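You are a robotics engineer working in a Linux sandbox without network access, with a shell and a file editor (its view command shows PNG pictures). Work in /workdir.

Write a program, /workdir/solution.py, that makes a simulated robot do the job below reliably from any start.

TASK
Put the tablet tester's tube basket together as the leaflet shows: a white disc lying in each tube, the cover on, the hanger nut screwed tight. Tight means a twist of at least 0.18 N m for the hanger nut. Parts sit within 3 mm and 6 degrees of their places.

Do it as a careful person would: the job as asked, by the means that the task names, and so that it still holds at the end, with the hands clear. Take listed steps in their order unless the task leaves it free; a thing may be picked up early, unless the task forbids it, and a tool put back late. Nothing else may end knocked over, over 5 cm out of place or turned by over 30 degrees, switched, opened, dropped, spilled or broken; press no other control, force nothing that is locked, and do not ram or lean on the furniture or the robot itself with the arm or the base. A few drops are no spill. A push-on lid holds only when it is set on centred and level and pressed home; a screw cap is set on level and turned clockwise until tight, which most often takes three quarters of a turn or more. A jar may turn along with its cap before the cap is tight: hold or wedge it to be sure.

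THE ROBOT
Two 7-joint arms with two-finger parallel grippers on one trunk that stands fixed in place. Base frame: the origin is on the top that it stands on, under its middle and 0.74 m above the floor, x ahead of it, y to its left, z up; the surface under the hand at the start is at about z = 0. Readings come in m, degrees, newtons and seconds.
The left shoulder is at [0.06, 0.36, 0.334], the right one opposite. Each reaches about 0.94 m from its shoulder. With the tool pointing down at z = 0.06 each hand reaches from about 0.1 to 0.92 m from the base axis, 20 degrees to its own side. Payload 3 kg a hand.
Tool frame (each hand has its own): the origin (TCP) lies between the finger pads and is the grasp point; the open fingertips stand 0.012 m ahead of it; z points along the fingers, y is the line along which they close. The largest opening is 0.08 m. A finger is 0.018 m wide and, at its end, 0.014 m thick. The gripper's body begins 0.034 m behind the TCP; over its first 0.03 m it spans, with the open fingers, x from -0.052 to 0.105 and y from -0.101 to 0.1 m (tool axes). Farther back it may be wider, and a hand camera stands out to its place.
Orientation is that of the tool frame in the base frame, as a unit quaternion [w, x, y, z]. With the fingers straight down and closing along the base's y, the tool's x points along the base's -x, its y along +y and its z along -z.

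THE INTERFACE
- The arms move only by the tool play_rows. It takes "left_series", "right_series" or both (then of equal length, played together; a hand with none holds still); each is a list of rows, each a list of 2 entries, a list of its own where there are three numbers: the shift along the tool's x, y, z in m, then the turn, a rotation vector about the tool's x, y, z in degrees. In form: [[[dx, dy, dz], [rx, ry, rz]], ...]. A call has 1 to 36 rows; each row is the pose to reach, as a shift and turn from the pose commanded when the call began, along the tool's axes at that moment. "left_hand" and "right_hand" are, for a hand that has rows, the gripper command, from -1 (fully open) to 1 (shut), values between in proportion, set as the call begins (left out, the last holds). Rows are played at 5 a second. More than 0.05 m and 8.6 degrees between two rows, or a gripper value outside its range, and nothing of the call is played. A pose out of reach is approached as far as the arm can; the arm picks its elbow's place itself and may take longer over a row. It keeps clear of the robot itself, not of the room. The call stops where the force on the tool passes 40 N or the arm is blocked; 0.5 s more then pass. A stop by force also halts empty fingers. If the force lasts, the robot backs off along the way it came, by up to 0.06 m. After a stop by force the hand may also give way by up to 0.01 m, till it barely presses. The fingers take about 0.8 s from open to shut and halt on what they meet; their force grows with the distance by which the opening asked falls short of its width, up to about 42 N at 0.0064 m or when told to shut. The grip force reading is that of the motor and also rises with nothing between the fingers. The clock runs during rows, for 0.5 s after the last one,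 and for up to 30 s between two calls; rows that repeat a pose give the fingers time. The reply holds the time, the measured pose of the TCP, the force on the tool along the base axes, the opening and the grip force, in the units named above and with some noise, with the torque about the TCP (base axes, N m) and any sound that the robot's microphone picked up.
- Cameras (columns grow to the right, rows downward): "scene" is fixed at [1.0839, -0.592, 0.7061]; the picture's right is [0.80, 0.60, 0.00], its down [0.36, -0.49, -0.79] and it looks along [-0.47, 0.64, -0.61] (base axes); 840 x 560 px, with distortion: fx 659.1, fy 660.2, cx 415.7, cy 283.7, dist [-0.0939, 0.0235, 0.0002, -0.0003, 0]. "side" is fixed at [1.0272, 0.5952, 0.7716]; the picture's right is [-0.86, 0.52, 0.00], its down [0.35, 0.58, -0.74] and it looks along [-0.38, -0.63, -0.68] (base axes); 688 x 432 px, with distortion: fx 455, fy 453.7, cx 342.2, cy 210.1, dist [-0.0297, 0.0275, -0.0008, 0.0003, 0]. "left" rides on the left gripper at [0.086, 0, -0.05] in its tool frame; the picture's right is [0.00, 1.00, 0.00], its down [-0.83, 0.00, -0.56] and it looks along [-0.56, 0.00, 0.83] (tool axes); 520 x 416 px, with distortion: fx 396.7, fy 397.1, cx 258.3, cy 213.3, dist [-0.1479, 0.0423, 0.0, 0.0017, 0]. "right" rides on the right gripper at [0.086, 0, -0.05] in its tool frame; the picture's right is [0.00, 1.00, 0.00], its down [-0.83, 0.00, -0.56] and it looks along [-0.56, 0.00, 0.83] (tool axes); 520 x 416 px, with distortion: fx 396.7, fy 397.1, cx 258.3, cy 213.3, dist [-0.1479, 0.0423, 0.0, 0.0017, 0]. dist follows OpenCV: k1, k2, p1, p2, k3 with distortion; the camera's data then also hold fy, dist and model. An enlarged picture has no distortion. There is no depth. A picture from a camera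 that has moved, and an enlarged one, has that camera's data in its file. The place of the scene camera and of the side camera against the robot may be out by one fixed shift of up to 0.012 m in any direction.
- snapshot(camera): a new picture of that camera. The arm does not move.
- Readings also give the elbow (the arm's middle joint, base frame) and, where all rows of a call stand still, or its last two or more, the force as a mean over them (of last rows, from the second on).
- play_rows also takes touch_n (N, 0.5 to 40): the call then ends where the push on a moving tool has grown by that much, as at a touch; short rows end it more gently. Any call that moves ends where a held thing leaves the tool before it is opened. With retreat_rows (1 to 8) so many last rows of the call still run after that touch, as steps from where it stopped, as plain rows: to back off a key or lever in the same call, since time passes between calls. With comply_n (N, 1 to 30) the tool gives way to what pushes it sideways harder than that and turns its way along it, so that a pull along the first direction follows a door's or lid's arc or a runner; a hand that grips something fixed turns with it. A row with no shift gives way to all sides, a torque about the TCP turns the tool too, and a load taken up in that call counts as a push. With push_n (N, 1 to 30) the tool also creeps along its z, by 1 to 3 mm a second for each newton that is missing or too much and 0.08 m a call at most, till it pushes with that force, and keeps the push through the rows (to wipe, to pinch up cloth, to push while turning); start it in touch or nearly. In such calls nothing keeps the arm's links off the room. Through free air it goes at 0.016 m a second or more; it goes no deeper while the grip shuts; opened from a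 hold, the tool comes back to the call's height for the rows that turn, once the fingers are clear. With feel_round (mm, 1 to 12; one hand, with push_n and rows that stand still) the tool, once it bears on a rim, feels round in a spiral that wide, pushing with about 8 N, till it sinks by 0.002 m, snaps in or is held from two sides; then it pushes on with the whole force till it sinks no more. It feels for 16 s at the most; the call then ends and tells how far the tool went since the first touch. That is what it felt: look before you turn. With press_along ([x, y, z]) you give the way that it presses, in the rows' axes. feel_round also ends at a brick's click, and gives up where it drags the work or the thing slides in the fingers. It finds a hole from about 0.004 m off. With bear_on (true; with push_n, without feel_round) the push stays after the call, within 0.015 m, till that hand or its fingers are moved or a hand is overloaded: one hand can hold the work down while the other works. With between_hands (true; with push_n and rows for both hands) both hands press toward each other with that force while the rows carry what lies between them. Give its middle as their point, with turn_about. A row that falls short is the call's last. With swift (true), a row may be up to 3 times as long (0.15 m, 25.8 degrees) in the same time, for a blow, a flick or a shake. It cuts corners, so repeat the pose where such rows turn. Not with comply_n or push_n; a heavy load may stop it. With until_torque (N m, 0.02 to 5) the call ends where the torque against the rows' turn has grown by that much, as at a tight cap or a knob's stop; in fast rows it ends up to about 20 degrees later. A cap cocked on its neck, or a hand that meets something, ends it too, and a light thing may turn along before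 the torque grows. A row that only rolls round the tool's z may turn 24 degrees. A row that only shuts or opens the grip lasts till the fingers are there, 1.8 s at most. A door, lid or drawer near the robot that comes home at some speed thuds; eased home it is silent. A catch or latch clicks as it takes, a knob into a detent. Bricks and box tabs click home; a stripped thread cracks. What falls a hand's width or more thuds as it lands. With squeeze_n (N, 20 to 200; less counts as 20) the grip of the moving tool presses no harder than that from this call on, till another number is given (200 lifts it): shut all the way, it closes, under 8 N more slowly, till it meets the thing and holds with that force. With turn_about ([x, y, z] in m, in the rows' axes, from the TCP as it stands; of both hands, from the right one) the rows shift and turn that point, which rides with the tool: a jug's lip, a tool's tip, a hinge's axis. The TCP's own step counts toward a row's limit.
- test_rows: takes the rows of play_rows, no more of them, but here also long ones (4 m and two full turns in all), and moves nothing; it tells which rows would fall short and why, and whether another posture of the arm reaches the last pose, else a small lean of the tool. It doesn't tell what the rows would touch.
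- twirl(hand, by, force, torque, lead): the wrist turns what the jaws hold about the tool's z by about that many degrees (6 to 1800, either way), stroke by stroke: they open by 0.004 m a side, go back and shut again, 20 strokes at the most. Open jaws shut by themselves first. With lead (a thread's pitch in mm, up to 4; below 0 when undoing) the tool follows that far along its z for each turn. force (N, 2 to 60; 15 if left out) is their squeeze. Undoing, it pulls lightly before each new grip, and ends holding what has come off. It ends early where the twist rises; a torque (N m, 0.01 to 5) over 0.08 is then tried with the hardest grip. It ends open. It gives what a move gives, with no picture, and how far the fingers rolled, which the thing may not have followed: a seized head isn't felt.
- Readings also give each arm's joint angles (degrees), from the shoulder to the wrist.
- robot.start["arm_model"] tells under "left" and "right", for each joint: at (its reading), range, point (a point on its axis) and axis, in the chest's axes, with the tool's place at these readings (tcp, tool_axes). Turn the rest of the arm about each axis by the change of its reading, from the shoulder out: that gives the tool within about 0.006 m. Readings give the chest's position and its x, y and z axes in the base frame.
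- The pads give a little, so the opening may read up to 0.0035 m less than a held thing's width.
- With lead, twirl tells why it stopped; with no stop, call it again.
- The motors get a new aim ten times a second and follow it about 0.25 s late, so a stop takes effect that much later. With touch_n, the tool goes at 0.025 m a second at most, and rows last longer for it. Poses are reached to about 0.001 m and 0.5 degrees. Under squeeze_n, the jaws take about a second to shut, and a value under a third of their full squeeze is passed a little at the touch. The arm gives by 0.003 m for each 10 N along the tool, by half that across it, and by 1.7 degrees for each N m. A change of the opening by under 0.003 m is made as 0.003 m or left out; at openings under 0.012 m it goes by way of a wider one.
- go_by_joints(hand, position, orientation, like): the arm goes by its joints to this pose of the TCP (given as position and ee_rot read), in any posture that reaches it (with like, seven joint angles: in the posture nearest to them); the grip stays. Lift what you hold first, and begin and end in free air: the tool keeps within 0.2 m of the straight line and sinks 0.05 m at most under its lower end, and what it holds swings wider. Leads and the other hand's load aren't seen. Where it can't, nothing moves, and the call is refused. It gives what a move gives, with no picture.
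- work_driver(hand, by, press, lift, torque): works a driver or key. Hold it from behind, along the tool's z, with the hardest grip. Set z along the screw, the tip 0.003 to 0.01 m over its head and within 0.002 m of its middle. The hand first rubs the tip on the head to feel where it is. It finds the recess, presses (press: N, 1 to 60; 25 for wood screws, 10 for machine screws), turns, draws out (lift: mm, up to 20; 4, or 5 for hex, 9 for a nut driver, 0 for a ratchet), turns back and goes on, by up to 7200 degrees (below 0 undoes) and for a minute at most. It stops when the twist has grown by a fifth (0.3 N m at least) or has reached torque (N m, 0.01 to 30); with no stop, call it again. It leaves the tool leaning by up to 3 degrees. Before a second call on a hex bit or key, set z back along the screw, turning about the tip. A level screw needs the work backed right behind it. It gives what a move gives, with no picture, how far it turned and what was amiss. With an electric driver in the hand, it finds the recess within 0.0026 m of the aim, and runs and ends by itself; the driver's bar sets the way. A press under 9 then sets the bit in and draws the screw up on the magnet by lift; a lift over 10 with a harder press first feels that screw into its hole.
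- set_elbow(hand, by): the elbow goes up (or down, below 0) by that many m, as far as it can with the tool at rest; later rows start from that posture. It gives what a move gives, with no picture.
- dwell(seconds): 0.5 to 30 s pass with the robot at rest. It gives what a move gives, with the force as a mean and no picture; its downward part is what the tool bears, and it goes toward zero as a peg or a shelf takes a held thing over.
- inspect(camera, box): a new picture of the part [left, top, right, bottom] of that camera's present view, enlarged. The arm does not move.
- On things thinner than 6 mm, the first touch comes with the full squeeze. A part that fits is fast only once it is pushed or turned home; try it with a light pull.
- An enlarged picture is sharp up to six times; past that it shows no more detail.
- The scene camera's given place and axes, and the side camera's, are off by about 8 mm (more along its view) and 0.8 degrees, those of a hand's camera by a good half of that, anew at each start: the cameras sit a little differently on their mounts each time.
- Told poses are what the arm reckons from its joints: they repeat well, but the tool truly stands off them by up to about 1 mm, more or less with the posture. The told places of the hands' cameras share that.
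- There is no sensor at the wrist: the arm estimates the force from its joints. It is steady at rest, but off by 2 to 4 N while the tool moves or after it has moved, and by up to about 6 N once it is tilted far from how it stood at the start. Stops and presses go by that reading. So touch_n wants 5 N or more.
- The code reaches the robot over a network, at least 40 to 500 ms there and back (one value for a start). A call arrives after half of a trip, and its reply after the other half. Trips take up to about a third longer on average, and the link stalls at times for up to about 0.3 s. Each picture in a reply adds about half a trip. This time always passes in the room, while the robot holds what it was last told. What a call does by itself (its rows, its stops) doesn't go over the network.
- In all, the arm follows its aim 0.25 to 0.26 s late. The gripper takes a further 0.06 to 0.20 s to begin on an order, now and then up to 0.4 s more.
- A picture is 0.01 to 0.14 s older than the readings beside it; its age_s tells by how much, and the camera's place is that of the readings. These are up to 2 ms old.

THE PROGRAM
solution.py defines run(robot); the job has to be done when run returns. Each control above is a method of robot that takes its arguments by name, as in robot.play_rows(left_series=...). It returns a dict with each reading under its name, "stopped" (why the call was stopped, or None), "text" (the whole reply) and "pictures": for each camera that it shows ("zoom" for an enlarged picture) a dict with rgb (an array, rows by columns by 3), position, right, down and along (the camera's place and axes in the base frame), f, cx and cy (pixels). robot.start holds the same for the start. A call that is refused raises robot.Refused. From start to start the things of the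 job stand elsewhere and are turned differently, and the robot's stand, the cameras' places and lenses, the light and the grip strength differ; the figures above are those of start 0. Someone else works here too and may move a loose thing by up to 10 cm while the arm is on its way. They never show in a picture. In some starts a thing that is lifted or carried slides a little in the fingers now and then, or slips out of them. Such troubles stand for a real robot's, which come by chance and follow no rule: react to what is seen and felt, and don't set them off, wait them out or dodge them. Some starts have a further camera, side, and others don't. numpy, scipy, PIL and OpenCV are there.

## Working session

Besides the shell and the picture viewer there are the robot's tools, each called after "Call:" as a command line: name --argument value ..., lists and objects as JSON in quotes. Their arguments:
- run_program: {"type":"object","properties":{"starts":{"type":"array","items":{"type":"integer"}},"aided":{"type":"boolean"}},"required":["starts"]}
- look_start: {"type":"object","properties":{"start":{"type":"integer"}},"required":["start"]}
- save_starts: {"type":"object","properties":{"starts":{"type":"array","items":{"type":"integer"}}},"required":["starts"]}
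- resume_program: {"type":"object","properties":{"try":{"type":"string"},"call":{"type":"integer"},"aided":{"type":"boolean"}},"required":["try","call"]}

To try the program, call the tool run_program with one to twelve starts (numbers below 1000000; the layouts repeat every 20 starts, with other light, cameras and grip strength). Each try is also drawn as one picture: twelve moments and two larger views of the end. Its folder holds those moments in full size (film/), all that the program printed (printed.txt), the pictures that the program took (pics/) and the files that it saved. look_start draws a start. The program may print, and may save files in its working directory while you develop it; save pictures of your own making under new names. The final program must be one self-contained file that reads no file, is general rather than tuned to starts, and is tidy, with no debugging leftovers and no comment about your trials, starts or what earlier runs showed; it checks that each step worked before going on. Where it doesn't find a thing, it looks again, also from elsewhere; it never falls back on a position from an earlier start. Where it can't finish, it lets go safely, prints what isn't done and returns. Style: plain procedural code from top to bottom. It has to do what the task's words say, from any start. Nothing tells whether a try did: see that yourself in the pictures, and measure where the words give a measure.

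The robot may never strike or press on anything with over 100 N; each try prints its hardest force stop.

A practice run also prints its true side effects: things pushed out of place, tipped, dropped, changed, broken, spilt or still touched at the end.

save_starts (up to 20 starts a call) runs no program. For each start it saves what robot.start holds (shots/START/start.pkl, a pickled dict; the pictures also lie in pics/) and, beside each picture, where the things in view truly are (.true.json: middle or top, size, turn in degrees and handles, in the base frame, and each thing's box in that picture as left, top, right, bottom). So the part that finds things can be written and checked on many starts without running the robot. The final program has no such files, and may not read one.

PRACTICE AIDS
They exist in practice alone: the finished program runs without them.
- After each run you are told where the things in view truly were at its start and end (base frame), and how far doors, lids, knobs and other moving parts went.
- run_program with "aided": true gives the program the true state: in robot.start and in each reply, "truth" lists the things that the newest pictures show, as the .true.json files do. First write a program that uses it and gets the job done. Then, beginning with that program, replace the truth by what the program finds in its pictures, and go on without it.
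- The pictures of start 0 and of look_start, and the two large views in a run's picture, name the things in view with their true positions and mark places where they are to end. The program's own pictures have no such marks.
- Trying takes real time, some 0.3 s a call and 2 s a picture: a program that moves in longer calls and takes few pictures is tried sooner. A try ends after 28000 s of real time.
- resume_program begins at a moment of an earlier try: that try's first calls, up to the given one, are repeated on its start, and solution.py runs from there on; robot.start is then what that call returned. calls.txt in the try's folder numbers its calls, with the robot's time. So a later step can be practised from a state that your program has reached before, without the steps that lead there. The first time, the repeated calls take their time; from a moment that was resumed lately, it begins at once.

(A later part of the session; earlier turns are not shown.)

```bash
cd /workdir && cat src/40_arm.py
```

```text
# ---------------------------------------------------------------- the arms: reach, room and moves

TIP = 12.0 * MM          # how far the fingertips stand ahead of the TCP
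TRAVEL = 0.145           # what travels at this height clears everything on the mat
ARM_GIVE = 0.3 * MM      # along the tool, for each newton
FINGERS_DOWN = np.diag([-1.0, 1.0, -1.0])


def posture(yaw, pitch=0.0, roll=0.0):
    """The tool's orientation. A pitch above zero leans it so that the camera is on the upper side."""
    return Rotation.from_euler("ZYX", [yaw, pitch, roll], degrees=True).as_matrix() @ FINGERS_DOWN


def azimuth(hand, place):
    return bearing(place - S["arm"][hand]["point"][0])


def angles_of(hand, tool):
    """Yaw, pitch and roll of a tool pose, with the yaw counted the way that the wrist can turn."""
    yaw, pitch, roll = Rotation.from_matrix(tool[:3, :3] @ FINGERS_DOWN).as_euler("ZYX", degrees=True)
    middle = azimuth(hand, tool[:3, 3]) - 45.0 * SIDE[hand]
    return np.array([middle + wrap(yaw - middle), pitch, roll])


def arm_chain(hand, joints):
    """The tool's pose, and a point on each joint's axis with that axis, at these joint angles."""
    arm, moved, points, axes = S["arm"][hand], np.eye(4), [], []
    for point, axis, angle in zip(arm["point"], arm["axis"], np.radians(joints - arm["at"])):
        points.append(carry(moved, point))
        axes.append(moved[:3, :3] @ axis)
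        step = cv2.Rodrigues(axis * angle)[0]
        moved = moved @ frame(point - step @ point, step)
    return moved @ arm["tool"], np.array(points), np.array(axes)


def solve_arm(hand, tool):
    """Joint angles and joint places for a tool pose, or None where the arm would come near a limit."""
    swivel = -SIDE[hand] * azimuth(hand, tool[:3, 3])
    joints = np.array([swivel, 15.0, 0.0, 105.0, 0.0, 65.0, swivel + SIDE[hand] * angles_of(hand, tool)[0]])
    for _ in range(25):
        reached, points, axes = arm_chain(hand, joints)
        miss = np.r_[tool[:3, 3] - reached[:3, 3], 0.3 * cv2.Rodrigues(tool[:3, :3] @ reached[:3, :3].T)[0].ravel()]
        if norm(miss) < 1.0 * MM:
            low, high = [-120, -60, -90, 34, -100, -15, -195], [120, 85, 90, 165, 100, 160, 105]
            return (joints, points) if np.all((joints > low) & (joints < high)) else None
        change = np.c_[np.cross(axes, reached[:3, 3] - points), 0.3 * axes].T * [1, 1, 0.3, 1, 1, 1, 1]
        step = np.degrees(change.T @ np.linalg.solve(change @ change.T + 2e-4 * np.eye(6), miss))
        joints = joints + step * [1, 1, 0.3, 1, 1, 1, 1] * min(1.0, 25.0 / np.abs(step).max())
    return None


def block(xs, ys, zs, spacing):
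    """Points on the faces of a box, all given in mm."""
    lines = [np.linspace(a, b, int(np.ceil((b - a) / spacing)) + 1) for a, b in (xs, ys, zs)]
    points = np.stack(np.meshgrid(*lines), axis=-1).reshape(-1, 3)
    return points[((points == points.min(axis=0)) | (points == points.max(axis=0))).any(axis=1)] * MM


PAD = block((-9, 9), (0, 14), (-6, 12), 3.6)
FINGER = np.concatenate([block((-10, 10), (0, 14 + 0.65 * min(17, -6 - z)), (z, z), 5) for z in (-12, -18, -24, -30)])
PALM = np.concatenate(
    [block((-19, 19), (-101, 101), (-50, -34), 9), block((-31, 31), (-101, 101), (-105, -58), 13),
     block((-52, -28), (-18, 18), (-86, -49), 9), block((30, 85), (-12, 12), (-90, -72), 12),
     block((-13, 13), (-16, 16), (-13, 13), 9) @ turn([0, 1, 0], -34.0).T + np.array([96.5, 0, -67]) * MM]
    + [50 * MM * heading(20.0 * np.arange(18)) - z * UP for z in np.arange(0.11, 0.27, 0.02)])


def hand_points(opening):
    """Points on the hand in its tool frame, and the gap that each is to keep from other things."""
    finger = np.concatenate([PAD, FINGER]) + [0.0, opening / 2, 0.0]
    gaps = np.r_[np.full(len(PAD), 0.8 * MM), np.full(len(FINGER), 2.0 * MM)]
    return np.concatenate([finger, finger * [1, -1, 1], PALM]), np.r_[gaps, gaps, np.full(len(PALM), 5.0 * MM)]


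def part_points(kind):
    """Points on a part's surface, in its own frame."""
    radius, height = MODELS[kind]["radius"], MODELS[kind]["height"]
    rims = {"nut": [(radius, 0.0), (radius, 14 * MM), (9 * MM, 35 * MM), (2 * MM, height)],
            "plate": [(radius, 0.0), (radius, 6 * MM), (11 * MM, height)],
            "cover": [(radius, 0.0), (9 * MM, height)]}.get(kind, [(radius, z) for z in np.linspace(0, height, 5)])
    return np.concatenate([r * heading(15.0 * np.arange(24)) + z * UP for r, z in rims])


def bulk_of(kind):
    """Cylinders (radius, foot, top) that enclose a part."""
    radius, height = MODELS[kind]["radius"], MODELS[kind]["height"]
    return {"plate": [(radius, 0.0, 6 * MM), (11 * MM, 0.0, height)], "cover": [(radius, 0.0, 2 * MM), (9 * MM, 0.0, height)],
            "nut": [(radius, 0.0, 14 * MM), (9.5 * MM, 0.0, height)]}.get(kind, [(radius, 0.0, height)])


def obstacles(but=None, basket=True):
    """The cylinders (pose, radius, foot, top) to keep clear of: pegs, loose parts and the basket."""
    found = [(frame(peg), 10 * MM, 0.0, MAT_TOP + 11 * MM) for peg in S["pegs"]]
    found += [(part["pose"], *size) for part in S["parts"] if part is not but for size in bulk_of(part["kind"])]
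    if basket and "basket" in S:
        top = 86 * MM if has("tube") else 56 * MM if has("plate") else 14 * MM
        middle = (13 * MM, 149 * MM) if S["nut tried"] else (11 * MM if has("plate") else 8 * MM, 109 * MM)
        found += [(S["basket"], 48 * MM, 0.0, top), (S["basket"], middle[0], 0.0, middle[1])]
        found += [(S["basket"] @ frame(rod), 6 * MM, 0.0, 66 * MM) for rod in RODS]
    return found


def outside(*excess):
    """The distance from a solid, given how far points lie beyond each of its bounds."""
    excess = np.stack(excess)
    return np.linalg.norm(np.maximum(excess, 0.0), axis=0) + np.minimum(excess.max(axis=0), 0.0)


def room_at(points, cylinders, floor=True):
    """How far each point is from the table, the mat, the leaflet and the cylinders."""
    width, height, lean = LEAFLET
    board = carry(invert(S["leaflet"] @ frame([0, 0, 0], turn([0, 1, 0], -lean))), points)
    room = outside(board[:, 0] - 2 * MM, np.abs(board[:, 1]) - width / 2 - 5 * MM, board[:, 2] - height - 15 * MM)
    if floor:
        room = np.minimum(np.minimum(room, points[:, 2]), outside(beyond_mat(points), points[:, 2] - MAT_TOP))
    low, high = points.min(axis=0) - 0.13, points.max(axis=0) + 0.13
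    for pose, radius, foot, top in cylinders:
        if np.all((pose[:3, 3] > low) & (pose[:3, 3] < high)):
            local = (points - pose[:3, 3]) @ pose[:3, :3]
            height = np.abs(local[:, 2] - (foot + top) / 2) - (top - foot) / 2
            room = np.minimum(room, outside(np.hypot(local[:, 0], local[:, 1]) - radius, height))
    return room


def hand_room(tool, opening, cylinders):
    """The room that the pads have to spare, and the room that the rest of the hand has."""
    points, gaps = hand_points(opening)
    spare = room_at(carry(tool, points), cylinders) - gaps
    return float(spare[gaps < MM].min()), float(spare[gaps > MM].min())


def arm_fits(hand, tool):
    """Whether the arm reaches a tool pose, with its wrist and forearm clear of the things on the table."""
    solved = solve_arm(hand, tool)
    if solved is None:
        return False
    elbow, wrist = solved[1][3], solved[1][4]
    links = np.concatenate([np.linspace(elbow, wrist, 8), np.linspace(wrist, carry(tool, -0.207 * UP), 3)])
    return room_at(links, obstacles()).min() > 0.085


def path_between(hand, start, end, pace=1.0):
    """Poses along the straight way between two tool poses, easing in and out; pace 1 is the arm's usual speed."""
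    a, b = angles_of(hand, start), angles_of(hand, end)
    count = int(max(1, np.ceil(max(norm(end[:3, 3] - start[:3, 3]) / 0.032, norm(b - a) / 6.0) / pace)))
    shares = np.linspace(0.0, 1.0, count + 1)[1:]
    shares = 0.45 * shares + 0.55 * shares ** 2 * (3 - 2 * shares)
    return [frame(start[:3, 3] + s * (end[:3, 3] - start[:3, 3]), posture(*(a + s * (b - a)))) for s in shares]


def note(reading):
    """Keep a reply's readings."""
    S["now"] = reading
    for hand in HANDS:
        w, x, y, z = reading[hand + "_ee_rot"]
        S["tool"][hand] = frame(reading[hand + "_position"] + S["sag"][hand] * UP, Rotation.from_quat([x, y, z, w]).as_matrix())
    return reading


def opening_of(hand):
    return float(S["now"][hand + "_grip_width"])


def play(hand, poses, **options):
    """Play tool poses as rows. Gives the reason for a stop, or None.
    Rows count from the commanded pose, which isn't told, and the tool comes to rest a little off it each time. So the
    commanded pose is reckoned along, and drawn part of the way towards each reading."""
    while poses:
        count = len(poses) if len(poses) <= 36 else 28
        steps = [invert(S["aim"][hand]) @ pose for pose in poses[:count]]
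        rows = [[step[:3, 3].tolist(), Rotation.from_matrix(step[:3, :3]).as_rotvec(degrees=True).tolist()]
                for step in steps]
        stopped = note(S["robot"].play_rows(**{hand + "_series": rows}, **options))["stopped"]
        miss = difference(S["tool"][hand], poses[count - 1])
        arrived = not stopped and norm(miss[:3]) < 2.5 * MM and norm(miss[3:]) < 0.02
        S["aim"][hand] = nudged(poses[count - 1], 0.35 * miss) if arrived else S["tool"][hand]
        if stopped:
            log("stopped", hand, stopped[:130], S["now"][hand + "_ft_force"])  # dev
            return stopped
        poses = poses[count:]
    return None


def move(hand, *tools, pace=1.0, **options):
    """Go through these tool poses in straight lines, and come to rest at the last."""
    poses, start = [], S["aim"][hand]
    for tool in tools:
        poses += path_between(hand, start, tool, pace) + [tool]
        start = tool
    stopped = play(hand, poses, **options)
    miss = difference(S["tool"][hand], tools[-1])
    if stopped or norm(miss[:3]) > 6 * MM or norm(miss[3:]) > 0.05:
        log("MISS", miss * [1e3, 1e3, 1e3, 57.3, 57.3, 57.3], S["now"][hand + "_joint angles"])  # dev
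        raise Trouble(f"the {hand} arm {'was stopped' if stopped else 'fell short'} on its way")


def lower(hand, tool, force=7.0):
    """Go slowly to a tool pose below, but no farther than the first touch. Gives how much higher the tool stays."""
    play(hand, path_between(hand, S["aim"][hand], tool, 0.3) + [tool], touch_n=force)
    return S["tool"][hand][2, 3] - tool[2, 3]


def set_fingers(hand, opening, **options):
    command = float(np.clip(1.0 - opening / 0.04, -1.0, 1.0))
    play(hand, [S["aim"][hand]] * 2, **{hand + "_hand": command}, **options)


def moving_points(hand):
    """Points on the hand and on what it holds, in its tool frame."""
    points = hand_points(opening_of(hand))[0][::3]
    held = S["held"][hand]
    return points if held is None else np.concatenate([points, carry(held["in hand"], part_points(held["kind"]))])


def lifted(hand, tool, height):
    """The tool pose, raised until nothing of the hand or its load is lower than the height."""
    return shifted(tool, max(0.0, height - carry(tool, moving_points(hand))[:, 2].min()) * UP)


def route(hand, end):
    """Waypoints to a tool pose that lead up, across in free air and down, or None."""
    start, points = S["aim"][hand], moving_points(hand)
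    for height, via_x in ((TRAVEL, None), (TRAVEL + 0.02, 0.53), (TRAVEL + 0.06, None), (0.24, 0.53), (0.32, 0.56)):
        up, over = lifted(hand, start, height), lifted(hand, end, height)
        ways = [up, over]
        if via_x:
            yaw, y = (angles_of(hand, up)[0] + angles_of(hand, over)[0]) / 2, (up[1, 3] + over[1, 3]) / 2
            ways.insert(1, lifted(hand, frame([via_x, y, 0.0], posture(yaw)), height))
        across = [pose for a, b in zip(ways, ways[1:]) for pose in path_between(hand, a, b)]
        if (all(room_at(carry(pose, points), obstacles()).min() > 12 * MM for pose in across)
                and all(arm_fits(hand, pose) for pose in across[::-2])):
            ways = [start] + ways + [end]
            return [b for a, b in zip(ways, ways[1:]) if norm(difference(a, b)) > 1e-4] or [end]
    return None


def park(hand):
    """Take a hand out to its own side, clear of the work."""
    if S["tool"][hand][1, 3] * SIDE[hand] < 0.56 or S["tool"][hand][2, 3] < 0.28:
        travel(hand, frame([0.40, 0.60 * SIDE[hand], 0.32], posture(0.0)), alone=False)


def travel(hand, end, alone=True, **options):
    """Go to a tool pose by way of free air, with the other hand out of the way."""
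    if alone:
        park(HANDS[hand == "left"])
    ways = route(hand, end)
    if ways is None:
        raise Trouble(f"the {hand} arm has no clear way")
    move(hand, *ways, pace=1.0 if S["held"][hand] is None else 0.8, **options)
```

```bash
cd /workdir && cat src/20_fit.py
```

```text
# ---------------------------------------------------------------- pictures

def axes_of(picture):
    u, _, vt = np.linalg.svd(np.c_[picture["right"], picture["down"], picture["along"]])
    return u @ vt


def make_view(hand, picture):
    """A picture with the told poses of the tool and its camera. The camera's axes are told more finely than the tool's."""
    tool = S["tool"][hand] = frame(S["tool"][hand][:3, 3], axes_of(picture) @ S["mount"][hand][:3, :3].T)
    return dict(hand=hand, rgb=picture["rgb"], tool=tool, told=tool @ S["mount"][hand], opening=opening_of(hand),
                focal=np.array([picture["f"], picture.get("fy", picture["f"])]),
                centre=np.array([picture["cx"], picture["cy"]]), dist=np.array(picture.get("dist", np.zeros(5))))


def camera_of(view):
    return view["told"] @ S["mount error"][view["hand"]]


def project(view, points, camera=None):
    """Pixels and depths of points given in the base frame."""
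    camera = camera_of(view) if camera is None else camera
    local = (points - camera[:3, 3]) @ camera[:3, :3]
    depth = np.maximum(local[..., 2], 1e-3)
    x, y = local[..., 0] / depth, local[..., 1] / depth
    k1, k2, p1, p2, _ = view["dist"]
    r2 = np.minimum(x * x + y * y, 1.5)
    gain = 1 + k1 * r2 + k2 * r2 * r2
    bent = np.stack([x * gain + 2 * p1 * x * y + p2 * (r2 + 2 * x * x),
                     y * gain + p1 * (r2 + 2 * y * y) + 2 * p2 * x * y], axis=-1)
    return bent * view["focal"] + view["centre"], depth


def in_picture(view, pixels, margin=2):
    rows, columns = view["rgb"].shape[:2]
    return ((pixels[..., 0] > margin) & (pixels[..., 0] < columns - 1 - margin)
            & (pixels[..., 1] > margin) & (pixels[..., 1] < rows - 1 - margin))


def sample(image, pixels):
    """The image's values at the pixels, whatever the shape of their array."""
    flat = pixels.reshape(-1, 2).astype(np.float32)
    count = len(flat)
    flat = np.concatenate([flat, np.zeros((-count % 512, 2), np.float32)]).reshape(-1, 512, 2)
    values = cv2.remap(image, flat, None, cv2.INTER_LINEAR, borderMode=cv2.BORDER_REPLICATE)
    return values.reshape((-1,) + image.shape[2:])[:count].reshape(pixels.shape[:-1] + image.shape[2:])


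def colours_of(view):
    """The picture without its colour cast, scaled so that the bare table comes out near 1 in each channel."""
    return view["rgb"].astype(np.float32) / S["white"][view["hand"]].astype(np.float32)


def edge_image(view, blur, brass):
    """Brightness and two colour differences. For brass, whose glints mislead, only how yellow the picture is."""
    if view.get("edge style") != (blur, brass):
        layers = cv2.transform(colours_of(view), np.float32([[0.33, 0.34, 0.33], [1, -1, 0], [-0.5, -0.5, 1]]))
        if brass:
            layers = cv2.merge([np.clip(-layers[..., 2] / (2 * layers[..., 0] + 0.1), -0.05, 0.17)] * 3)
        view["edges"], view["edge style"] = cv2.GaussianBlur(layers, (0, 0), blur), (blur, brass)
    return view["edges"]


def behind_fingers(view, points):
    """Which points the fingers hide, or nearly hide, from the camera."""
    to_tool = invert(view["tool"])
    eye, ends = carry(to_tool, camera_of(view)[:3, 3]), carry(to_tool, points)
    way = ends - eye
    way[np.abs(way) < 1e-9] = 1e-9
    hidden = np.zeros(len(points), bool)
    for side in (-1.0, 1.0):
        sides = np.sort(side * (view["opening"] / 2 + np.array([-1.0, 22.0]) * MM))
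        a = (np.array([-10.5 * MM, sides[0], -40.0 * MM]) - eye) / way
        b = (np.array([10.5 * MM, sides[1], 12.0 * MM]) - eye) / way
        enter, leave = np.minimum(a, b).max(axis=1), np.maximum(a, b).min(axis=1)
        hidden |= (enter < leave) & (enter < 1.01) & (leave > 0)
    return hidden


# ---------------------------------------------------------------- fitting models to edges

def edge_shows(rule, rise, facing):
    """Whether a circular edge shows, from the view's parts along the axis (rise) and the outward radius (facing)."""
    above, below, near, far = rise > 0.08, rise < -0.08, facing > 0.04, facing < -0.04
    return {"top": above, "underside": below, "top rim": above | near, "foot rim": below | near,
            "top outline": (rise > 0) != (facing > 0), "foot outline": (rise < 0) != (facing > 0),
            "far top": above & (facing < 0.04), "near top": above & near, "near foot": above & near,
            "near lip": above & (facing > -0.02), "far foot": above & far}[rule]


def hidden_by(solids, points, eye):
    """Which points lie behind one of the solids, all given in one part's frame."""
    way = eye - points
    way[np.abs(way[:, 2]) < 1e-9, 2] = 1e-9
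    start = 0.7 * MM / np.linalg.norm(way, axis=1)
    hidden = np.zeros(len(points), bool)
    for x, y, z0, z1, r, holes, hole_r in solids:
        a, b = (z0 - points[:, 2]) / way[:, 2], (z1 - points[:, 2]) / way[:, 2]
        enter, leave = np.maximum(np.minimum(a, b), start), np.minimum(np.maximum(a, b), 1.0)
        flat = points[:, :2] - [x, y]
        nearest = -(flat * way[:, :2]).sum(axis=1) / np.maximum((way[:, :2] ** 2).sum(axis=1), 1e-12)
        for t in (enter, leave, np.minimum(np.maximum(nearest, enter), leave)):
            spot = flat + t[:, None] * way[:, :2]
            inside = (enter < leave) & ((spot ** 2).sum(axis=1) < r * r)
            for hole in holes:
                inside &= ((spot - hole[:2]) ** 2).sum(axis=1) > hole_r ** 2
            hidden |= inside
    return hidden


def outline(model, eye, spacing):
    """Points and tangents of the edges that show from the eye, all in the part's frame."""
    points, tangents = [np.zeros((0, 3))], [np.zeros((0, 3))]
    for x, y, z, r, rule in model["circles"]:
        count = int(np.clip(2 * np.pi * r / spacing, 10, 90))
        outward = heading(360.0 * (np.arange(count) + 0.3) / count)
        spots = outward * r + [x, y, z]
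        sight = unit(eye - spots)
        shows = edge_shows(rule, sight[:, 2], (sight * outward).sum(axis=1))
        along = np.cross(UP, outward)
        if rule.endswith("outline"):
            across = unit(np.cross(along, sight))
            bulge = outward + (UP if rule == "top outline" else -UP)
            spots = spots + ROUNDING * across * np.sign((across * bulge).sum(axis=1, keepdims=True))
        points.append(spots[shows])
        tangents.append(along[shows])
    for x, y, z0, z1, r in model["pillars"]:
        distance = np.hypot(eye[0] - x, eye[1] - y)
        if distance < 1.5 * r:
            continue
        count = int(np.clip((z1 - z0) * distance / norm(eye - [x, y, z1]) / spacing, 1, 40))
        heights = z0 + (z1 - z0) * (np.arange(count) + 0.5) / count
        for side in (-1, 1):
            spot = r * heading(bearing(eye - [x, y, 0]) + side * np.degrees(np.arccos(r / distance))) + [x, y, 0]
            points.append(spot + heights[:, None] * UP)
            tangents.append(np.tile(side * UP, (count, 1)))
    points, tangents = np.concatenate(points), np.concatenate(tangents)
    shows = ~hidden_by(model["solids"], points, eye)
    if model.get("brass"):
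        shows &= ~hidden_by(model["solids"], points, 2 * points - eye)
    return points[shows], tangents[shows]


def edges_in_view(model, pose, view, spacing, screens=()):
    """The outline's points that the picture can show, and their tangents, in the part's frame."""
    eye = camera_of(view)[:3, 3]
    points, tangents = outline(model, carry(invert(pose), eye), spacing)
    places = carry(pose, points)
    shows = in_picture(view, project(view, places)[0], 4) & ~behind_fingers(view, places)
    for solids, screen_pose in screens:
        to_screen = invert(screen_pose)
        shows &= ~hidden_by(solids, carry(to_screen, places), carry(to_screen, eye))
    return points[shows], tangents[shows]


def find_edges(view, image, places, tangents, reach):
    """Search across each edge point. Gives the offset of the picture's edge (m, across the line of sight), the
    direction of that offset in the base frame, and the edge's contrast."""
    camera = camera_of(view)
    pixels, depth = project(view, places, camera)
    along = unit(project(view, places + 1e-4 * tangents, camera)[0] - pixels)
    across = np.c_[along[:, 1], -along[:, 0]]
    slope = np.stack([((project(view, places + 1e-4 * axis, camera)[0] - pixels) * across).sum(axis=1) / 1e-4
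                      for axis in np.eye(3)], axis=1)
    scale = np.linalg.norm(slope, axis=1)
    span = max(reach * float(np.median(scale)), 1.5)
    step = max(0.5, span / 12)
    offsets = step * np.arange(-int(span / step) - 2, int(span / step) + 3)
    grid = (pixels[:, None, None] + offsets[None, :, None, None] * across[:, None, None]
            + np.array([-1.5, 0.0, 1.5])[None, None, :, None] * along[:, None, None])
    profile = sample(image, grid).mean(axis=2)
    contrast = np.linalg.norm(profile[:, 2:] - profile[:, :-2], axis=2) / (2 * step)
    offsets = offsets[1:-1]
    peak = (contrast[:, 1:-1] >= contrast[:, :-2]) & (contrast[:, 1:-1] >= contrast[:, 2:])
    merit = peak * np.sqrt(contrast[:, 1:-1]) * np.exp(-0.7 * (offsets[1:-1] / span) ** 2)
    best, rows = merit.argmax(axis=1) + 1, np.arange(len(places))
    a, b, c = contrast[rows, best - 1], contrast[rows, best], contrast[rows, best + 1]
    found = offsets[best] + step * np.clip(0.5 * (a - c) / np.minimum(a - 2 * b + c, -1e-9), -1, 1)
    return found / scale, slope / scale[:, None], b * peak[rows, best - 1]


def edge_rows(model, pose, view, reach, screens=()):
    """One view's say on a pose: the edges' offsets, how each changes with a nudge of the part, their weights, and how
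    far from the model each may lie and still count as borne out."""
    pixel = norm(camera_of(view)[:3, 3] - pose[:3, 3]) / view["focal"][0]
    points, tangents = edges_in_view(model, pose, view, max(1.2 * MM, 3 * pixel), screens)
    if len(points) < 6:
        return np.zeros(0), np.zeros((0, 6)), np.zeros(0), np.zeros(0)
    blur = round(float(np.clip(0.25 * reach / pixel, 0.9, 2.5)) * 2) / 2
    image, places = edge_image(view, blur, model.get("brass", False)), carry(pose, points)
    offset, direction, contrast = find_edges(view, image, places, tangents @ pose[:3, :3].T, reach)
    weight = contrast ** 2 / (contrast ** 2 + (0.012 / blur ** 0.5) ** 2)
    change = np.c_[direction, np.cross(places - pose[:3, 3], direction)]
    return offset, change, weight, np.full(len(offset), 0.75 * max(reach, 0.9 * pixel))


def robust_step(offset, change, weight, leeway, belief, drift):
    """The step that best explains the offsets, with little regard for those that disagree with the rest.
    Also gives the share of the edges that agree with it."""
    step, spread = np.zeros(len(drift)), 0.6 * leeway
    for width in (2.0, 1.0, 0.7, 0.7):
        w = weight / (1 + ((offset - change @ step) / (width * spread)) ** 2) ** 2 / (3 * spread) ** 2
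        step = np.linalg.solve(change.T @ (w[:, None] * change) + belief, change.T @ (w * offset) - belief @ drift)
    return step, float(np.mean(weight * (np.abs(offset - change @ step) < leeway)))


def stiffness(xy=1.0, z=1.0, tilt=1000.0, spin=1000.0):
    """The inverse variances of a pose that is expected to within these metres and degrees."""
    return np.diag(1.0 / np.array([xy, xy, z, np.radians(tilt), np.radians(tilt), np.radians(spin)]) ** 2)


def fit(model, pose, views, reach, prior, screens=(), finest=0.35 * MM):
    """Fit the model's edges to the views, starting from a pose that is right to within reach.
    Gives the pose and the share of its edges that the pictures bear out."""
    start, support = pose, 0.0
    reaches = [reach]
    while reaches[-1] > finest:
        reaches.append(max(finest, reaches[-1] * 0.6))
    for reach in [reach] + reaches + [reaches[-1]]:
        rows = [np.concatenate(part) for part in zip(*(edge_rows(model, pose, view, reach, screens) for view in views))]
        if len(rows[0]) < 8:
            return pose, 0.0
        step, support = robust_step(*rows, prior, difference(pose, start))
        pose = nudged(pose, step)
    return pose, support
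```

```bash
cd /workdir && grep -n "" runs/030_start58/log.txt | sed -n '/c62[0-9] /,$p' | cut -c1-230 | head -70; cat dv.py
```

```text
453:1099.8 c622 v218 basket 0.73 change [-0.11 -0.10 0.10 -0.00 0.01 -0.06]
454:1099.8 c622 v218 check cover 0 0.78 [0.11 -0.18 0.53 0.03 0.12 -0.00] true-est [-0.14 0.51 0.66] true tilt 0
455:1099.8 c622 v218 CHECKPOINT 622 fitted 15
456:1113.8 c627 v220 measure right nut 0.97 [467.76 -234.74 22.18] tilt 90.62 moved [0.32 0.86 0.28] 
457:1113.8 c627 v220 stand aside right nut 117 way [5.38 -31.62 0.00] in hand [5.00 0.00 14.40] down [576.09 -215.38 27.00] [160.00 -31.62 0.00]
458:1119.7 c629 v221 take right nut 0.93 shift [-0.84 1.05 0.03] angles [-60.01 45.00 0.00] open 39.80
459:1125.3 c632 v221 gripped 24.80 23.30 in hand [5.44 0.03 14.41] [-0.71 -0.00 -0.70]
460:1126.9 c634 v221    reply play_rows heard: thud / stopped in row 17 (right hand): the held thing left the tool; the commanded pose is now the measured one
461:1130.8 c634 v221 stopped right stopped in row 17 (right hand): the held thing left the tool; the commanded pose is now the measured one [-0.90 -1.10 1.40]
462:1130.8 c634 v221 MISS [-86.69 -26.22 116.96 86.59 -36.85 147.42] [-2.20 13.30 10.80 127.40 17.20 68.60 24.50]
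463:1130.8 c634 v221 TROUBLE the right arm was stopped on its way
464:1130.8 c634 v221 CHECKPOINT 634 fitted 15
465:1171.2 c664 v233 find basket [[0.77 [588.05 20.19 9.27]]]
466:1178.7 c668 v235 basket again 0.70 [587.88 20.55 9.45]
467:1178.7 c668 v235 pegs 6
468:1178.7 c668 v235 found nut 0.43 [474.17 -258.28 21.94] 90.12 
469:1224.3 c693 v247 pegs 6
470:1224.3 c693 v247 found nut 0.43 [481.24 -263.02 9.04] 0.10 
471:1239.9 c698 v249 basket 0.83 change [0.21 -0.27 0.04 0.01 0.01 -0.41]
472:1239.9 c698 v249 check nut 0 0.02 [0.02 -0.00 4.08 0.00 0.00 0.00] 
473:1239.9 c698 v249 basket 0.86 change [0.26 0.28 0.02 0.01 0.02 0.56]
474:1239.9 c698 v249 check nut 0 0.04 [0.01 0.03 7.91 -0.01 0.00 0.00] 
475:1252.5 c703 v251 measure right nut 0.58 [474.10 -258.42 24.64] tilt 93.23 moved [-1.07 1.13 8.20] 
476:1252.5 c703 v251 TROUBLE the nut is not where it was seen
477:1252.5 c703 v251 CHECKPOINT 703 fitted 15
478:1296.9 c732 v263 find basket [[0.79 [587.91 20.44 9.21]]]
479:1304.4 c736 v265 basket again 0.74 [588.02 20.43 9.05]
480:1304.4 c736 v265 pegs 6
481:1350.1 c761 v277 pegs 6
482:1366.2 c766 v279 basket 0.85 change [0.25 -0.42 0.17 0.01 0.02 -0.10]
483:1366.2 c766 v279 check nut 0 0.03 [0.00 0.00 8.00 -0.00 -0.00 0.00] 
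484:1366.2 c766 v279 basket 0.85 change [0.21 0.46 0.19 0.02 0.03 0.53]
485:1366.2 c766 v279 check nut 0 0.03 [-0.01 0.04 7.86 -0.01 -0.00 0.00] 
486:1366.2 c766 v279 TROUBLE no nut is to be found
487:1366.2 c766 v279 CHECKPOINT 766 fitted 15
488:1407.0 c795 v291 find basket [[0.79 [587.85 20.71 9.13]]]
489:1420.9 c800 v293 basket again 0.68 [588.04 20.27 9.17]
490:1420.9 c800 v293 pegs 6
491:1466.2 c825 v305 pegs 6
492:1481.7 c830 v307 basket 0.81 change [-0.03 -0.22 0.05 0.01 0.01 -0.26]
493:1481.7 c830 v307 check nut 0 0.03 [0.02 0.00 8.06 -0.00 0.00 -0.00] 
494:1481.7 c830 v307 basket 0.85 change [0.11 0.61 0.12 0.01 0.03 0.41]
495:1481.7 c830 v307 check nut 0 0.03 [-0.02 0.03 7.90 -0.01 -0.00 0.00] 
496:1481.7 c830 v307 TROUBLE no nut is to be found
497:1481.7 c830 v307 CHECKPOINT 830 fitted 15
498:1523.7 c859 v319 find basket [[0.79 [587.32 20.63 8.87]]]
499:1538.1 c864 v321 basket again 0.71 [588.01 20.30 8.88]
500:1538.1 c864 v321 pegs 6
501:1583.7 c889 v333 pegs 6
502:1599.7 c894 v335 basket 0.84 change [0.07 0.04 0.13 0.01 0.02 -0.18]
503:1599.7 c894 v335 check nut 0 0.03 [0.10 -0.01 4.34 0.00 0.02 0.00] 
504:1599.7 c894 v335 basket 0.83 change [0.21 0.18 0.32 0.01 0.03 0.56]
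505:1599.7 c894 v335 check nut 0 0.03 [0.03 0.02 7.94 -0.01 0.00 0.00] 
506:1599.7 c894 v335 TROUBLE no nut is to be found
507:1599.7 c894 v335 CHECKPOINT 894 fitted 15
508:1641.2 c923 v347 find basket [[0.79 [587.72 20.41 9.22]]]
509:1654.9 c928 v349 basket again 0.72 [588.19 20.43 9.09]
510:1654.9 c928 v349 pegs 6
511:1700.0 c953 v361 pegs 6
512:1715.2 c958 v363 basket 0.80 change [-0.07 -0.15 0.18 0.01 0.02 -0.08]
513:1715.2 c958 v363 check nut 0 0.02 [0.02 -0.01 12.07 -0.00 0.00 0.00] 
514:1715.2 c958 v363 basket 0.84 change [0.17 0.18 0.09 0.01 0.03 0.49]
515:1715.2 c958 v363 check nut 0 0.03 [0.01 0.02 7.94 -0.00 0.00 0.00] 
516:1715.2 c958 v363 TROUBLE no nut is to be found
517:1729.7 c967 v363 cpu 171.03
"""dev helpers: D=rundata('006_start25') -> views with rgb, state loaded into S"""
from vis import *
import sys
globals().update(lib())
G['log']=lambda *a: None
def rundata(name):
    d=pickle.load(open(f'runs/{name}/data.pkl','rb'))
    for i,v in enumerate(d['views']): v['rgb']=cv2.imdecode(np.frombuffer(v['png'],np.uint8),1); v['number']=i
    S.clear(); S.update(d['state']); return d['views'],d['truth']
def model_of(f): return MODELS[f['model']] if isinstance(f['model'],str) else f['model']
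def shown(v,scale=1,last=True):
    im=cv2.resize(v['rgb'][...,::-1].copy(),None,fx=scale,fy=scale,interpolation=cv2.INTER_CUBIC); best={}
    for f in v['fits']:
        k=f['model'] if isinstance(f['model'],str) else 'basket'
        if k not in best or last or f['support']>best[k]['support']: best[k]=f
    for (k,f),c in zip(best.items(),((0,0,255),(0,255,0),(255,0,255),(0,255,255))):
        p,t=edges_in_view(model_of(f),f['pose'],v,0.002,f['screens'])
        for u in project(v,carry(f['pose'],p))[0]: cv2.circle(im,tuple(int(round(a)) for a in (u+0.5)*scale-0.5),1,c,-1)
    cv2.putText(im,'v%d '%v['number']+' '.join('%s %.2f'%(k,f['support']) for k,f in best.items()),(3,14),0,0.5,(0,255,255),1)
    return im
if __name__=='__main__':
    V,T=rundata(sys.argv[1]); ids=[int(a) for a in sys.argv[2:] if a.lstrip('-').isdigit()]
    raw='raw' in sys.argv
    mont([V[i]['rgb'][...,::-1].copy() if raw else shown(V[i],last='best' not in sys.argv) for i in ids],'v/a.png',min(len(ids),3 if len(ids)!=4 else 2) if 'small' not in sys.argv else 4,520 if 'small' not in sys.argv else 340)
```

```bash
cd /workdir && python3 dv.py 030_start58 220 250 251 raw && cat src/35_detect.py
```

```text
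# ---------------------------------------------------------------- finding things in the survey pictures

CELL = 1.5 * MM
PLAN_CORNER = np.array([0.15, -0.69])
PLAN_SHAPE = (480, 920)  # rows run along x, columns along y


def plan_place(row, column):
    return np.stack([PLAN_CORNER[0] + CELL * row, PLAN_CORNER[1] + CELL * column, 0.0 * row], axis=-1)


def plan_cells(places):
    """Places in the base frame as (column, row) in the plan."""
    return (np.asarray(places)[..., 1::-1] - PLAN_CORNER[::-1]) / CELL


def table_colour(views):
    pixels = np.concatenate([view["rgb"][:300:3, ::3].reshape(-1, 3) for view in views]).astype(float)
    light = pixels.sum(axis=1)
    return np.median(pixels[light > np.percentile(light, 70)], axis=0)


def colour_layers(view):
    """How much each pixel looks like the mat or like each material, without the lens's distortion."""
    red, green, blue = cv2.split(cv2.GaussianBlur(colours_of(view), (0, 0), 0.8) + 0.01)
    light, reddish, bluish = (red + green + blue) / 3, np.log(red / green), np.log(blue / green)
    layers = dict(
        seen=np.ones_like(light), light=light + 3 * np.clip(bluish, -0.02, 0.05),
        green=(reddish < -0.25) & (bluish < 0.02) & (bluish > -0.2), blue=(bluish > 0.3) & (reddish < 0),
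        brass=(bluish < -0.25) & (reddish > -0.3), dark=(light < 0.36) & (reddish > -0.25) & (np.abs(bluish) < 0.25),
        glass=(bluish > 0.02) & (bluish < 0.25) & (reddish < -0.02) & (reddish > -0.36) & (light > 0.38),
        pale=(bluish > 0.015) & (bluish < 0.25) & (reddish > -0.11) & (light > 0.45))
    in_the_way = [[[x, side * (view["opening"] / 2 + y), z] for x in (-0.012, 0.012) for y in (-0.002, 0.025)
                   for z in (-0.03, 0.013)] for side in (-1, 1)]
    held = S["held"][view["hand"]]
    for corners in in_the_way + ([carry(held["in hand"], part_points(held["kind"]))] if held else []):
        pixels = project(view, carry(view["tool"], corners))[0].astype(np.int32)
        cv2.fillConvexPoly(layers["seen"], cv2.convexHull(pixels), 0)
    lens = np.array([[view["focal"][0], 0, view["centre"][0]], [0, view["focal"][1], view["centre"][1]], [0, 0, 1]])
    view["lens"] = cv2.getOptimalNewCameraMatrix(lens, view["dist"], light.shape[::-1], 1)[0]
    maps = cv2.initUndistortRectifyMap(lens, view["dist"], None, view["lens"], light.shape[::-1], cv2.CV_32FC1)
    view["layers"] = {name: cv2.remap((layer * layers["seen"]).astype(np.float32), *maps, cv2.INTER_LINEAR)
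                      for name, layer in layers.items()}


def plan_of(views, name, *heights):
    """One colour layer of all views, laid onto level planes at these heights and averaged."""
    total, count = np.zeros(PLAN_SHAPE, np.float32), np.zeros(PLAN_SHAPE, np.float32)
    for view in views:
        for z in heights:
            cell_to_base = np.array([[0, CELL, PLAN_CORNER[0]], [CELL, 0, PLAN_CORNER[1]], [0, 0, z], [0, 0, 1]])
            warp = view["lens"] @ (invert(camera_of(view)) @ cell_to_base)[:3]
            for sums, layer in ((total, name), (count, "seen")):
                sums += cv2.warpPerspective(view["layers"][layer], warp, PLAN_SHAPE[::-1],
                                            flags=cv2.INTER_LINEAR | cv2.WARP_INVERSE_MAP)
    return total / np.maximum(count, 0.5 * len(heights))


def ring_mean(plan, inner, outer):
    """The plan's mean over a ring round each cell; the radii are in mm."""
    steps = np.arange(-int(outer * MM / CELL), int(outer * MM / CELL) + 1) * CELL / MM
    radius = np.hypot(*np.meshgrid(steps, steps))
    kernel = ((radius >= inner) & (radius <= outer)).astype(np.float32)
    return cv2.filter2D(plan, -1, kernel / kernel.sum())


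def peaks(score, least, apart, most):
    """The places of the best scores."""
    score, places = cv2.GaussianBlur(score.astype(np.float32), (0, 0), 1.0), []
    while len(places) < most and score.max() > least:
        row, column = np.unravel_index(score.argmax(), score.shape)
        places.append(plan_place(row, column))
        cv2.circle(score, (int(column), int(row)), int(apart / CELL), 0.0, -1)
    return places


def find_mat(views):
    """The mat's pose (at the middle of its top) and half its size, the wooden rim included."""
    green = cv2.morphologyEx((plan_of(views, "green", MAT_TOP) > 0.5).astype(np.uint8), cv2.MORPH_OPEN, np.ones((5, 5)))
    outlines = cv2.findContours(green, cv2.RETR_EXTERNAL, cv2.CHAIN_APPROX_NONE)[0]
    if not outlines:
        raise Trouble("the mat is not in view")
    box = cv2.boxPoints(cv2.minAreaRect(max(outlines, key=cv2.contourArea)))
    corners = plan_place(box[:, 1], box[:, 0])
    sides = sorted([corners[1] - corners[0], corners[2] - corners[1]], key=norm)
    pose = frame(corners.mean(axis=0) + MAT_TOP * UP, turn(UP, wrap(bearing(sides[1]) - 90, 180)))
    return pose, np.array([norm(sides[0]), norm(sides[1])]) / 2 + 3.0 * MM


def beyond_mat(places):
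    """How far outside the mat's edge places lie; below zero on the mat."""
    pose, half = S["mat"]
    return (np.abs(carry(invert(pose), places)[..., :2]) - half).max(axis=-1)


def ground(place):
    return MAT_TOP if beyond_mat(place) < 0 else 0.0


def find_table(views):
    """Which cells of the plan are table top near the mat. The table's far edge runs along the mat's."""
    pose, half = S["mat"]
    xs = half[0] + np.arange(0.012, 0.15, CELL)
    places = carry(pose, np.stack(np.broadcast_arrays(xs[:, None], np.linspace(-0.4, 0.4, 100), 0.0), axis=-1))
    light = np.median(sample(plan_of(views, "light", 0.0), plan_cells(places)), axis=1)
    edge = xs[2 + np.abs(light[4:] - light[:-4]).argmax()]
    places = plan_place(*np.indices(PLAN_SHAPE))
    return (beyond_mat(places) < 0.16) & (carry(invert(pose), places)[..., 0] < edge) & (np.abs(places[..., 1]) < 0.58)


def find_leaflet(views):
    """The pose of the leaflet's board: at the middle of its lower edge, with x towards the mat."""
    light = plan_of(views, "light", 3 * MM)
    line = np.clip(cv2.GaussianBlur(light, (0, 0), 4.0) - cv2.GaussianBlur(light, (0, 0), 0.8), -0.08, 0.08)
    paper = plan_of(views, "pale", 10 * MM)
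    xs, ys = np.arange(0.18, 0.48, CELL), np.arange(-0.4, 0.4, 4 * MM)
    length, best = int(LEAFLET[0] / (4 * MM)), (-1.0, None)
    for yaw in np.arange(-30.0, 30.1, 0.5):
        places = np.stack(np.broadcast_arrays(xs[:, None] - 0.33, ys[None, :], 0.0), axis=-1) @ turn(UP, yaw).T
        places[..., 0] += 0.33
        cells, back = plan_cells(places), plan_cells(places - 15 * MM * heading(yaw))
        front = plan_cells(places + 12 * MM * heading(yaw))
        merit = (5 * sample(line, cells) + sample(paper, back) - sample(paper, front)) * (beyond_mat(places) > 0.02)
        merit = ndimage.uniform_filter1d(merit - 0.25, length, axis=1, mode="constant")
        if merit.max() > best[0]:
            best = (merit.max(), frame(places[np.unravel_index(merit.argmax(), merit.shape)], turn(UP, yaw)))
    return best[1]


def views_on(views, place, most=4):
    """The views that show a place best."""
    good = [view for view in views if in_picture(view, project(view, place)[0], 15)
            and not behind_fingers(view, place[None])[0]]
    return sorted(good, key=lambda view: angle_between(camera_of(view)[:3, 2], place - camera_of(view)[:3, 3]))[:most]


def middle_of(kind, pose):
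    return carry(pose, [0.0, 0.0, 7 * MM if kind == "nut" else MODELS[kind]["height"] / 2])


def resting(kind, place, axis=UP, height=None):
    """The pose of a part whose middle is over the place, standing or lying on what is there."""
    back = middle_of(kind, np.eye(4))[2]
    if height is None:
        height = ground(place) + (back if axis[2] > 0.5 else MODELS[kind]["radius"])
    return frame(np.r_[place[:2], height] - back * axis, swing(UP, axis))


def level(pose, height):
    """The pose stood straight, with its foot at this height."""
    return frame(np.r_[pose[:2, 3], height], swing(pose[:3, 2], UP) @ pose[:3, :3])


def resting_poses(kind, place):
    """The ways in which a part may rest at a place: standing, lying or leaning on the mat's edge."""
    poses = [resting(kind, place)]
    if abs(beyond_mat(place)) < 0.012:
        poses.append(shifted(poses[0], (MAT_TOP - 2 * ground(place)) * UP))
    if kind not in ("plate", "cover"):
        poses += [resting(kind, place, heading(yaw)) for yaw in range(0, 360 if kind == "nut" else 180, 30)]
    if kind in ("disc", "plate", "cover") and abs(beyond_mat(place)) < MODELS[kind]["radius"]:
        outward = unit([beyond_mat(place + MM * axis) - beyond_mat(place - MM * axis) for axis in np.eye(3)])
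        lean, height = {"disc": (42.0, 10 * MM), "plate": (10.0, 18 * MM), "cover": (11.0, 15 * MM)}[kind]
        poses.append(resting(kind, place, turn(np.cross(UP, outward), lean) @ UP, height))
    return poses


def spins_of(pose, views, height=7 * MM):
    """The pose of the base or the plate, turned so that its six holes match the picture, in both ways that can be."""
    spins = np.arange(0.0, 60.0, 2.0)
    spots = (RING[:, None] + 9 * MM * heading(45.0 * np.arange(8))).reshape(-1, 3) + height * UP
    blue = np.zeros(len(spins))
    for view in views:
        colours = colours_of(view)
        pixels = project(view, carry(pose, [spots @ turn(UP, spin).T for spin in spins]))[0]
        blue += sample(colours[..., 2] - colours[..., 1], pixels).mean(axis=1)
    return [pose @ frame([0, 0, 0], turn(UP, spins[blue.argmin()] + more)) for more in (0.0, 60.0)]


def best_fit(model, poses, views, reach, prior, finest=0.9 * MM):
    return max((fit(model, pose, views, reach, prior, finest=finest) for pose in poses), key=lambda found: found[1])


def nut_poses(views, place):
    """How the nut may rest, from its brass outline: the body is the thickest part and the ring the farthest."""
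    column, row = np.round(plan_cells(place)).astype(int)
    near = np.hypot(*(np.indices(PLAN_SHAPE) - np.array([row, column])[:, None, None])) < 48 * MM / CELL
    brass = near & (plan_of(views, "brass", ground(place) + 12 * MM) > 0.4) & (np.abs(beyond_mat(
        plan_place(*np.indices(PLAN_SHAPE)))) > 4 * MM)
    spots = plan_place(*np.nonzero(brass)) - place
    far = spots[np.linalg.norm(spots, axis=1) > 17 * MM]
    return [resting("nut", place)] + ([resting("nut", place, unit(far.mean(axis=0)))] if len(far) else [])


def round_patches(plan, free):
    """The places where a colour covers a patch as wide as the basket."""
    return peaks((ring_mean(plan, 0, 46) + ring_mean(plan, 38, 46) - 2 * ring_mean(plan, 50, 58)) * free, 0.25, 0.07, 3)


def guesses(views, kind, free):
    """For each likely place of a kind of part, the poses that it may have there."""
    if kind == "plate":
        for place in round_patches(plan_of(views, "blue", 17 * MM), free):
            yield [spun for pose in resting_poses(kind, place) for spun in spins_of(pose, views_on(views, place))]
    elif kind == "cover":
        for place in round_patches(plan_of(views, "pale", 10 * MM), free):
            yield resting_poses(kind, place)
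    elif kind == "nut":
        for place in peaks(ring_mean(plan_of(views, "brass", 19 * MM), 0, 10) * free, 0.4, 0.05, 2):
            yield nut_poses(views, place)
    elif kind == "tube":
        glass = plan_of(views, "glass", 0.025, 0.04, 0.055, 0.07)
        for place in peaks(ring_mean(glass, 0, 12) * free, 0.25, 0.022, 14):
            yield [resting(kind, place + step) for step in np.r_[AXIS, 7 * MM * heading(60.0 * np.arange(6))]]
        glass = plan_of(views, "glass", 0.016)
        for place in peaks(ring_mean(glass, 0, 38) * (ring_mean(glass, 0, 10) > 0.55) * free, 0.2, 0.04, 8):
            circle = heading(np.arange(0.0, 180.0, 5.0))
            lengthwise = place + circle[:, None] * np.linspace(-0.036, 0.036, 19)[:, None]
            match = sample(ring_mean(glass, 0, 9), plan_cells(lengthwise)).mean(axis=1)
            yield [resting(kind, place, circle[match.argmax()])]
    elif kind == "spacer":
        top = MAT_TOP + 36 * MM
        light = plan_of(views, "light", top)
        score = (ring_mean(light, 4, 7.5) - ring_mean(light, 0, 3)) * ring_mean(plan_of(views, "pale", top), 4, 7.5)
        for place in peaks(score * free, 0.04, 0.02, 4):
            yield [resting(kind, place)]
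        if S["surveys"] > 1:
            for place in peaks(ring_mean(plan_of(views, "pale", 14 * MM), 0, 12) * free, 0.2, 0.03, 10):
                yield resting_poses(kind, place)
    else:
        light = np.where(beyond_mat(plan_place(*np.indices(PLAN_SHAPE))) < 0, plan_of(views, "light", 17 * MM),
                         plan_of(views, "light", 11 * MM))
        bumps = cv2.morphologyEx(light, cv2.MORPH_TOPHAT, np.ones((19, 19)))
        for place in peaks((ring_mean(bumps, 0, 8) - ring_mean(bumps, 14, 20)) * free, 0.05, 0.02, 12):
            yield resting_poses(kind, place)


def footprint(kind, pose, margin):
    """The cells of the plan that a part covers."""
    model = MODELS[kind]
    ends = plan_cells(carry(pose, [[0, 0, 0], [0, 0, model["height"]]])).round().astype(int)
    return cv2.line(np.zeros(PLAN_SHAPE, np.uint8), *map(tuple, ends), 1, int(2 * (model["radius"] + margin) / CELL))


def find_parts(views, kind, count, free):
    """The parts of a kind that the pictures bear out best. Their cells are taken off the free ones."""
    found = []
    for poses in guesses(views, kind, free) if count else []:
        near = views_on(views, middle_of(kind, poses[0]))
        if near:
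            pose, support = best_fit(MODELS[kind], poses, near, 4 * MM, stiffness(6 * MM, 1.5 * MM, 3.0, 10.0))
            middle = middle_of(kind, pose)
            doubts = sum(other == kind and norm(place - middle) < 0.015 for other, place in S["mistaken"])
            doubts += kind in ("disc", "spacer") and np.all(np.abs(carry(invert(S["label"]), middle)[:2]) < [0.02, 0.07])
            found.append(dict(kind=kind, pose=pose, support=support * 0.6 ** doubts))
    S.setdefault("dev found", {})[kind] = found  # dev
    parts = []
    for part in sorted(found, key=lambda part: -part["support"]):
        column, row = plan_cells(middle_of(kind, part["pose"])).round().astype(int)
        if len(parts) < count and part["support"] > 0.3 and free[row, column]:
            parts.append(part)
            free &= footprint(kind, part["pose"], 3 * MM) == 0
    return parts


def find_basket(views):
    """Poses that the basket may have, the likeliest first. Each picture is fitted alone, as the cameras may not be
    calibrated yet, and what looks more like the loose guide plate goes last."""
    holes = 52 * MM if has("plate") else 7 * MM
    plan = plan_of(views, "blue", MAT_TOP + 10 * MM, MAT_TOP + holes)
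    prior, found = stiffness(8 * MM, 1.5 * MM, 0.5, 10.0), []
    for place in round_patches(plan, open_table()):
        fits, merit = [], 0.0
        for view in views_on(views, place + holes * UP, 3):
            poses = spins_of(resting("base", place), [view], holes)
            fits.append(best_fit(basket_model(), poses, [view], 7 * MM, prior))
            merit += fits[-1][1] - (0.0 if has("plate") else best_fit(MODELS["plate"], poses, [view], 7 * MM, prior)[1])
        if fits:
            found.append((merit / len(fits), max(fits, key=lambda one: one[1])[0]))
    log("find basket", [(merit, pose[:3, 3] * 1e3) for merit, pose in found])  # dev
    return [level(pose, ground(pose[:3, 3])) for _, pose in sorted(found, key=lambda one: -one[0])]


def find_label(views):
    """The pose of the printed strip on the mat, whose letters can pass for edges of small parts."""
    pose, half = S["mat"]
    xs, ys = (np.arange(4 * MM - size, size - 4 * MM, CELL) for size in half)
    places = carry(pose, np.stack(np.broadcast_arrays(xs[:, None], ys[None, :], 0.0), axis=-1))
    light = sample(plan_of(views, "light", MAT_TOP), plan_cells(places))
    strip = ndimage.uniform_filter(light - cv2.morphologyEx(light, cv2.MORPH_OPEN, np.ones((31, 1))), (9, 75), mode="constant")
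    return frame(places[np.unravel_index(strip.argmax(), strip.shape)], pose[:3, :3])


def find_furniture(views):
    S["mat"] = find_mat(views)
    S["table"], S["leaflet"], S["label"] = find_table(views), find_leaflet(views), find_label(views)


def open_table():
    """The cells of the plan where a part may lie."""
    behind = carry(invert(S["leaflet"]), plan_place(*np.indices(PLAN_SHAPE)))
    leaflet = (behind[..., 0] < 5 * MM) & (np.abs(behind[..., 1]) < LEAFLET[0] / 2 + 0.01 - 0.4 * behind[..., 0])
    return S["table"] & ~leaflet


def find_loose(views, counts):
    """The loose parts, so many of each kind at most, and the mat's pegs, which are as large as discs but black."""
    free = open_table() & (footprint("base", S["basket"], 3 * MM) == 0)
    parts = [part for kind in ("plate", "cover", "nut", "tube") for part in find_parts(views, kind, counts[kind], free)]
    on_mat = beyond_mat(plan_place(*np.indices(PLAN_SHAPE))) < -0.01
    pegs = peaks(ring_mean(plan_of(views, "dark", 17 * MM), 0, 8) * on_mat * free, 0.3, 0.03, 8)
    for peg in pegs:
        free &= footprint("disc", frame(peg), 3 * MM) == 0
    return parts + [part for kind in ("spacer", "disc") for part in find_parts(views, kind, counts[kind], free)], pegs
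```

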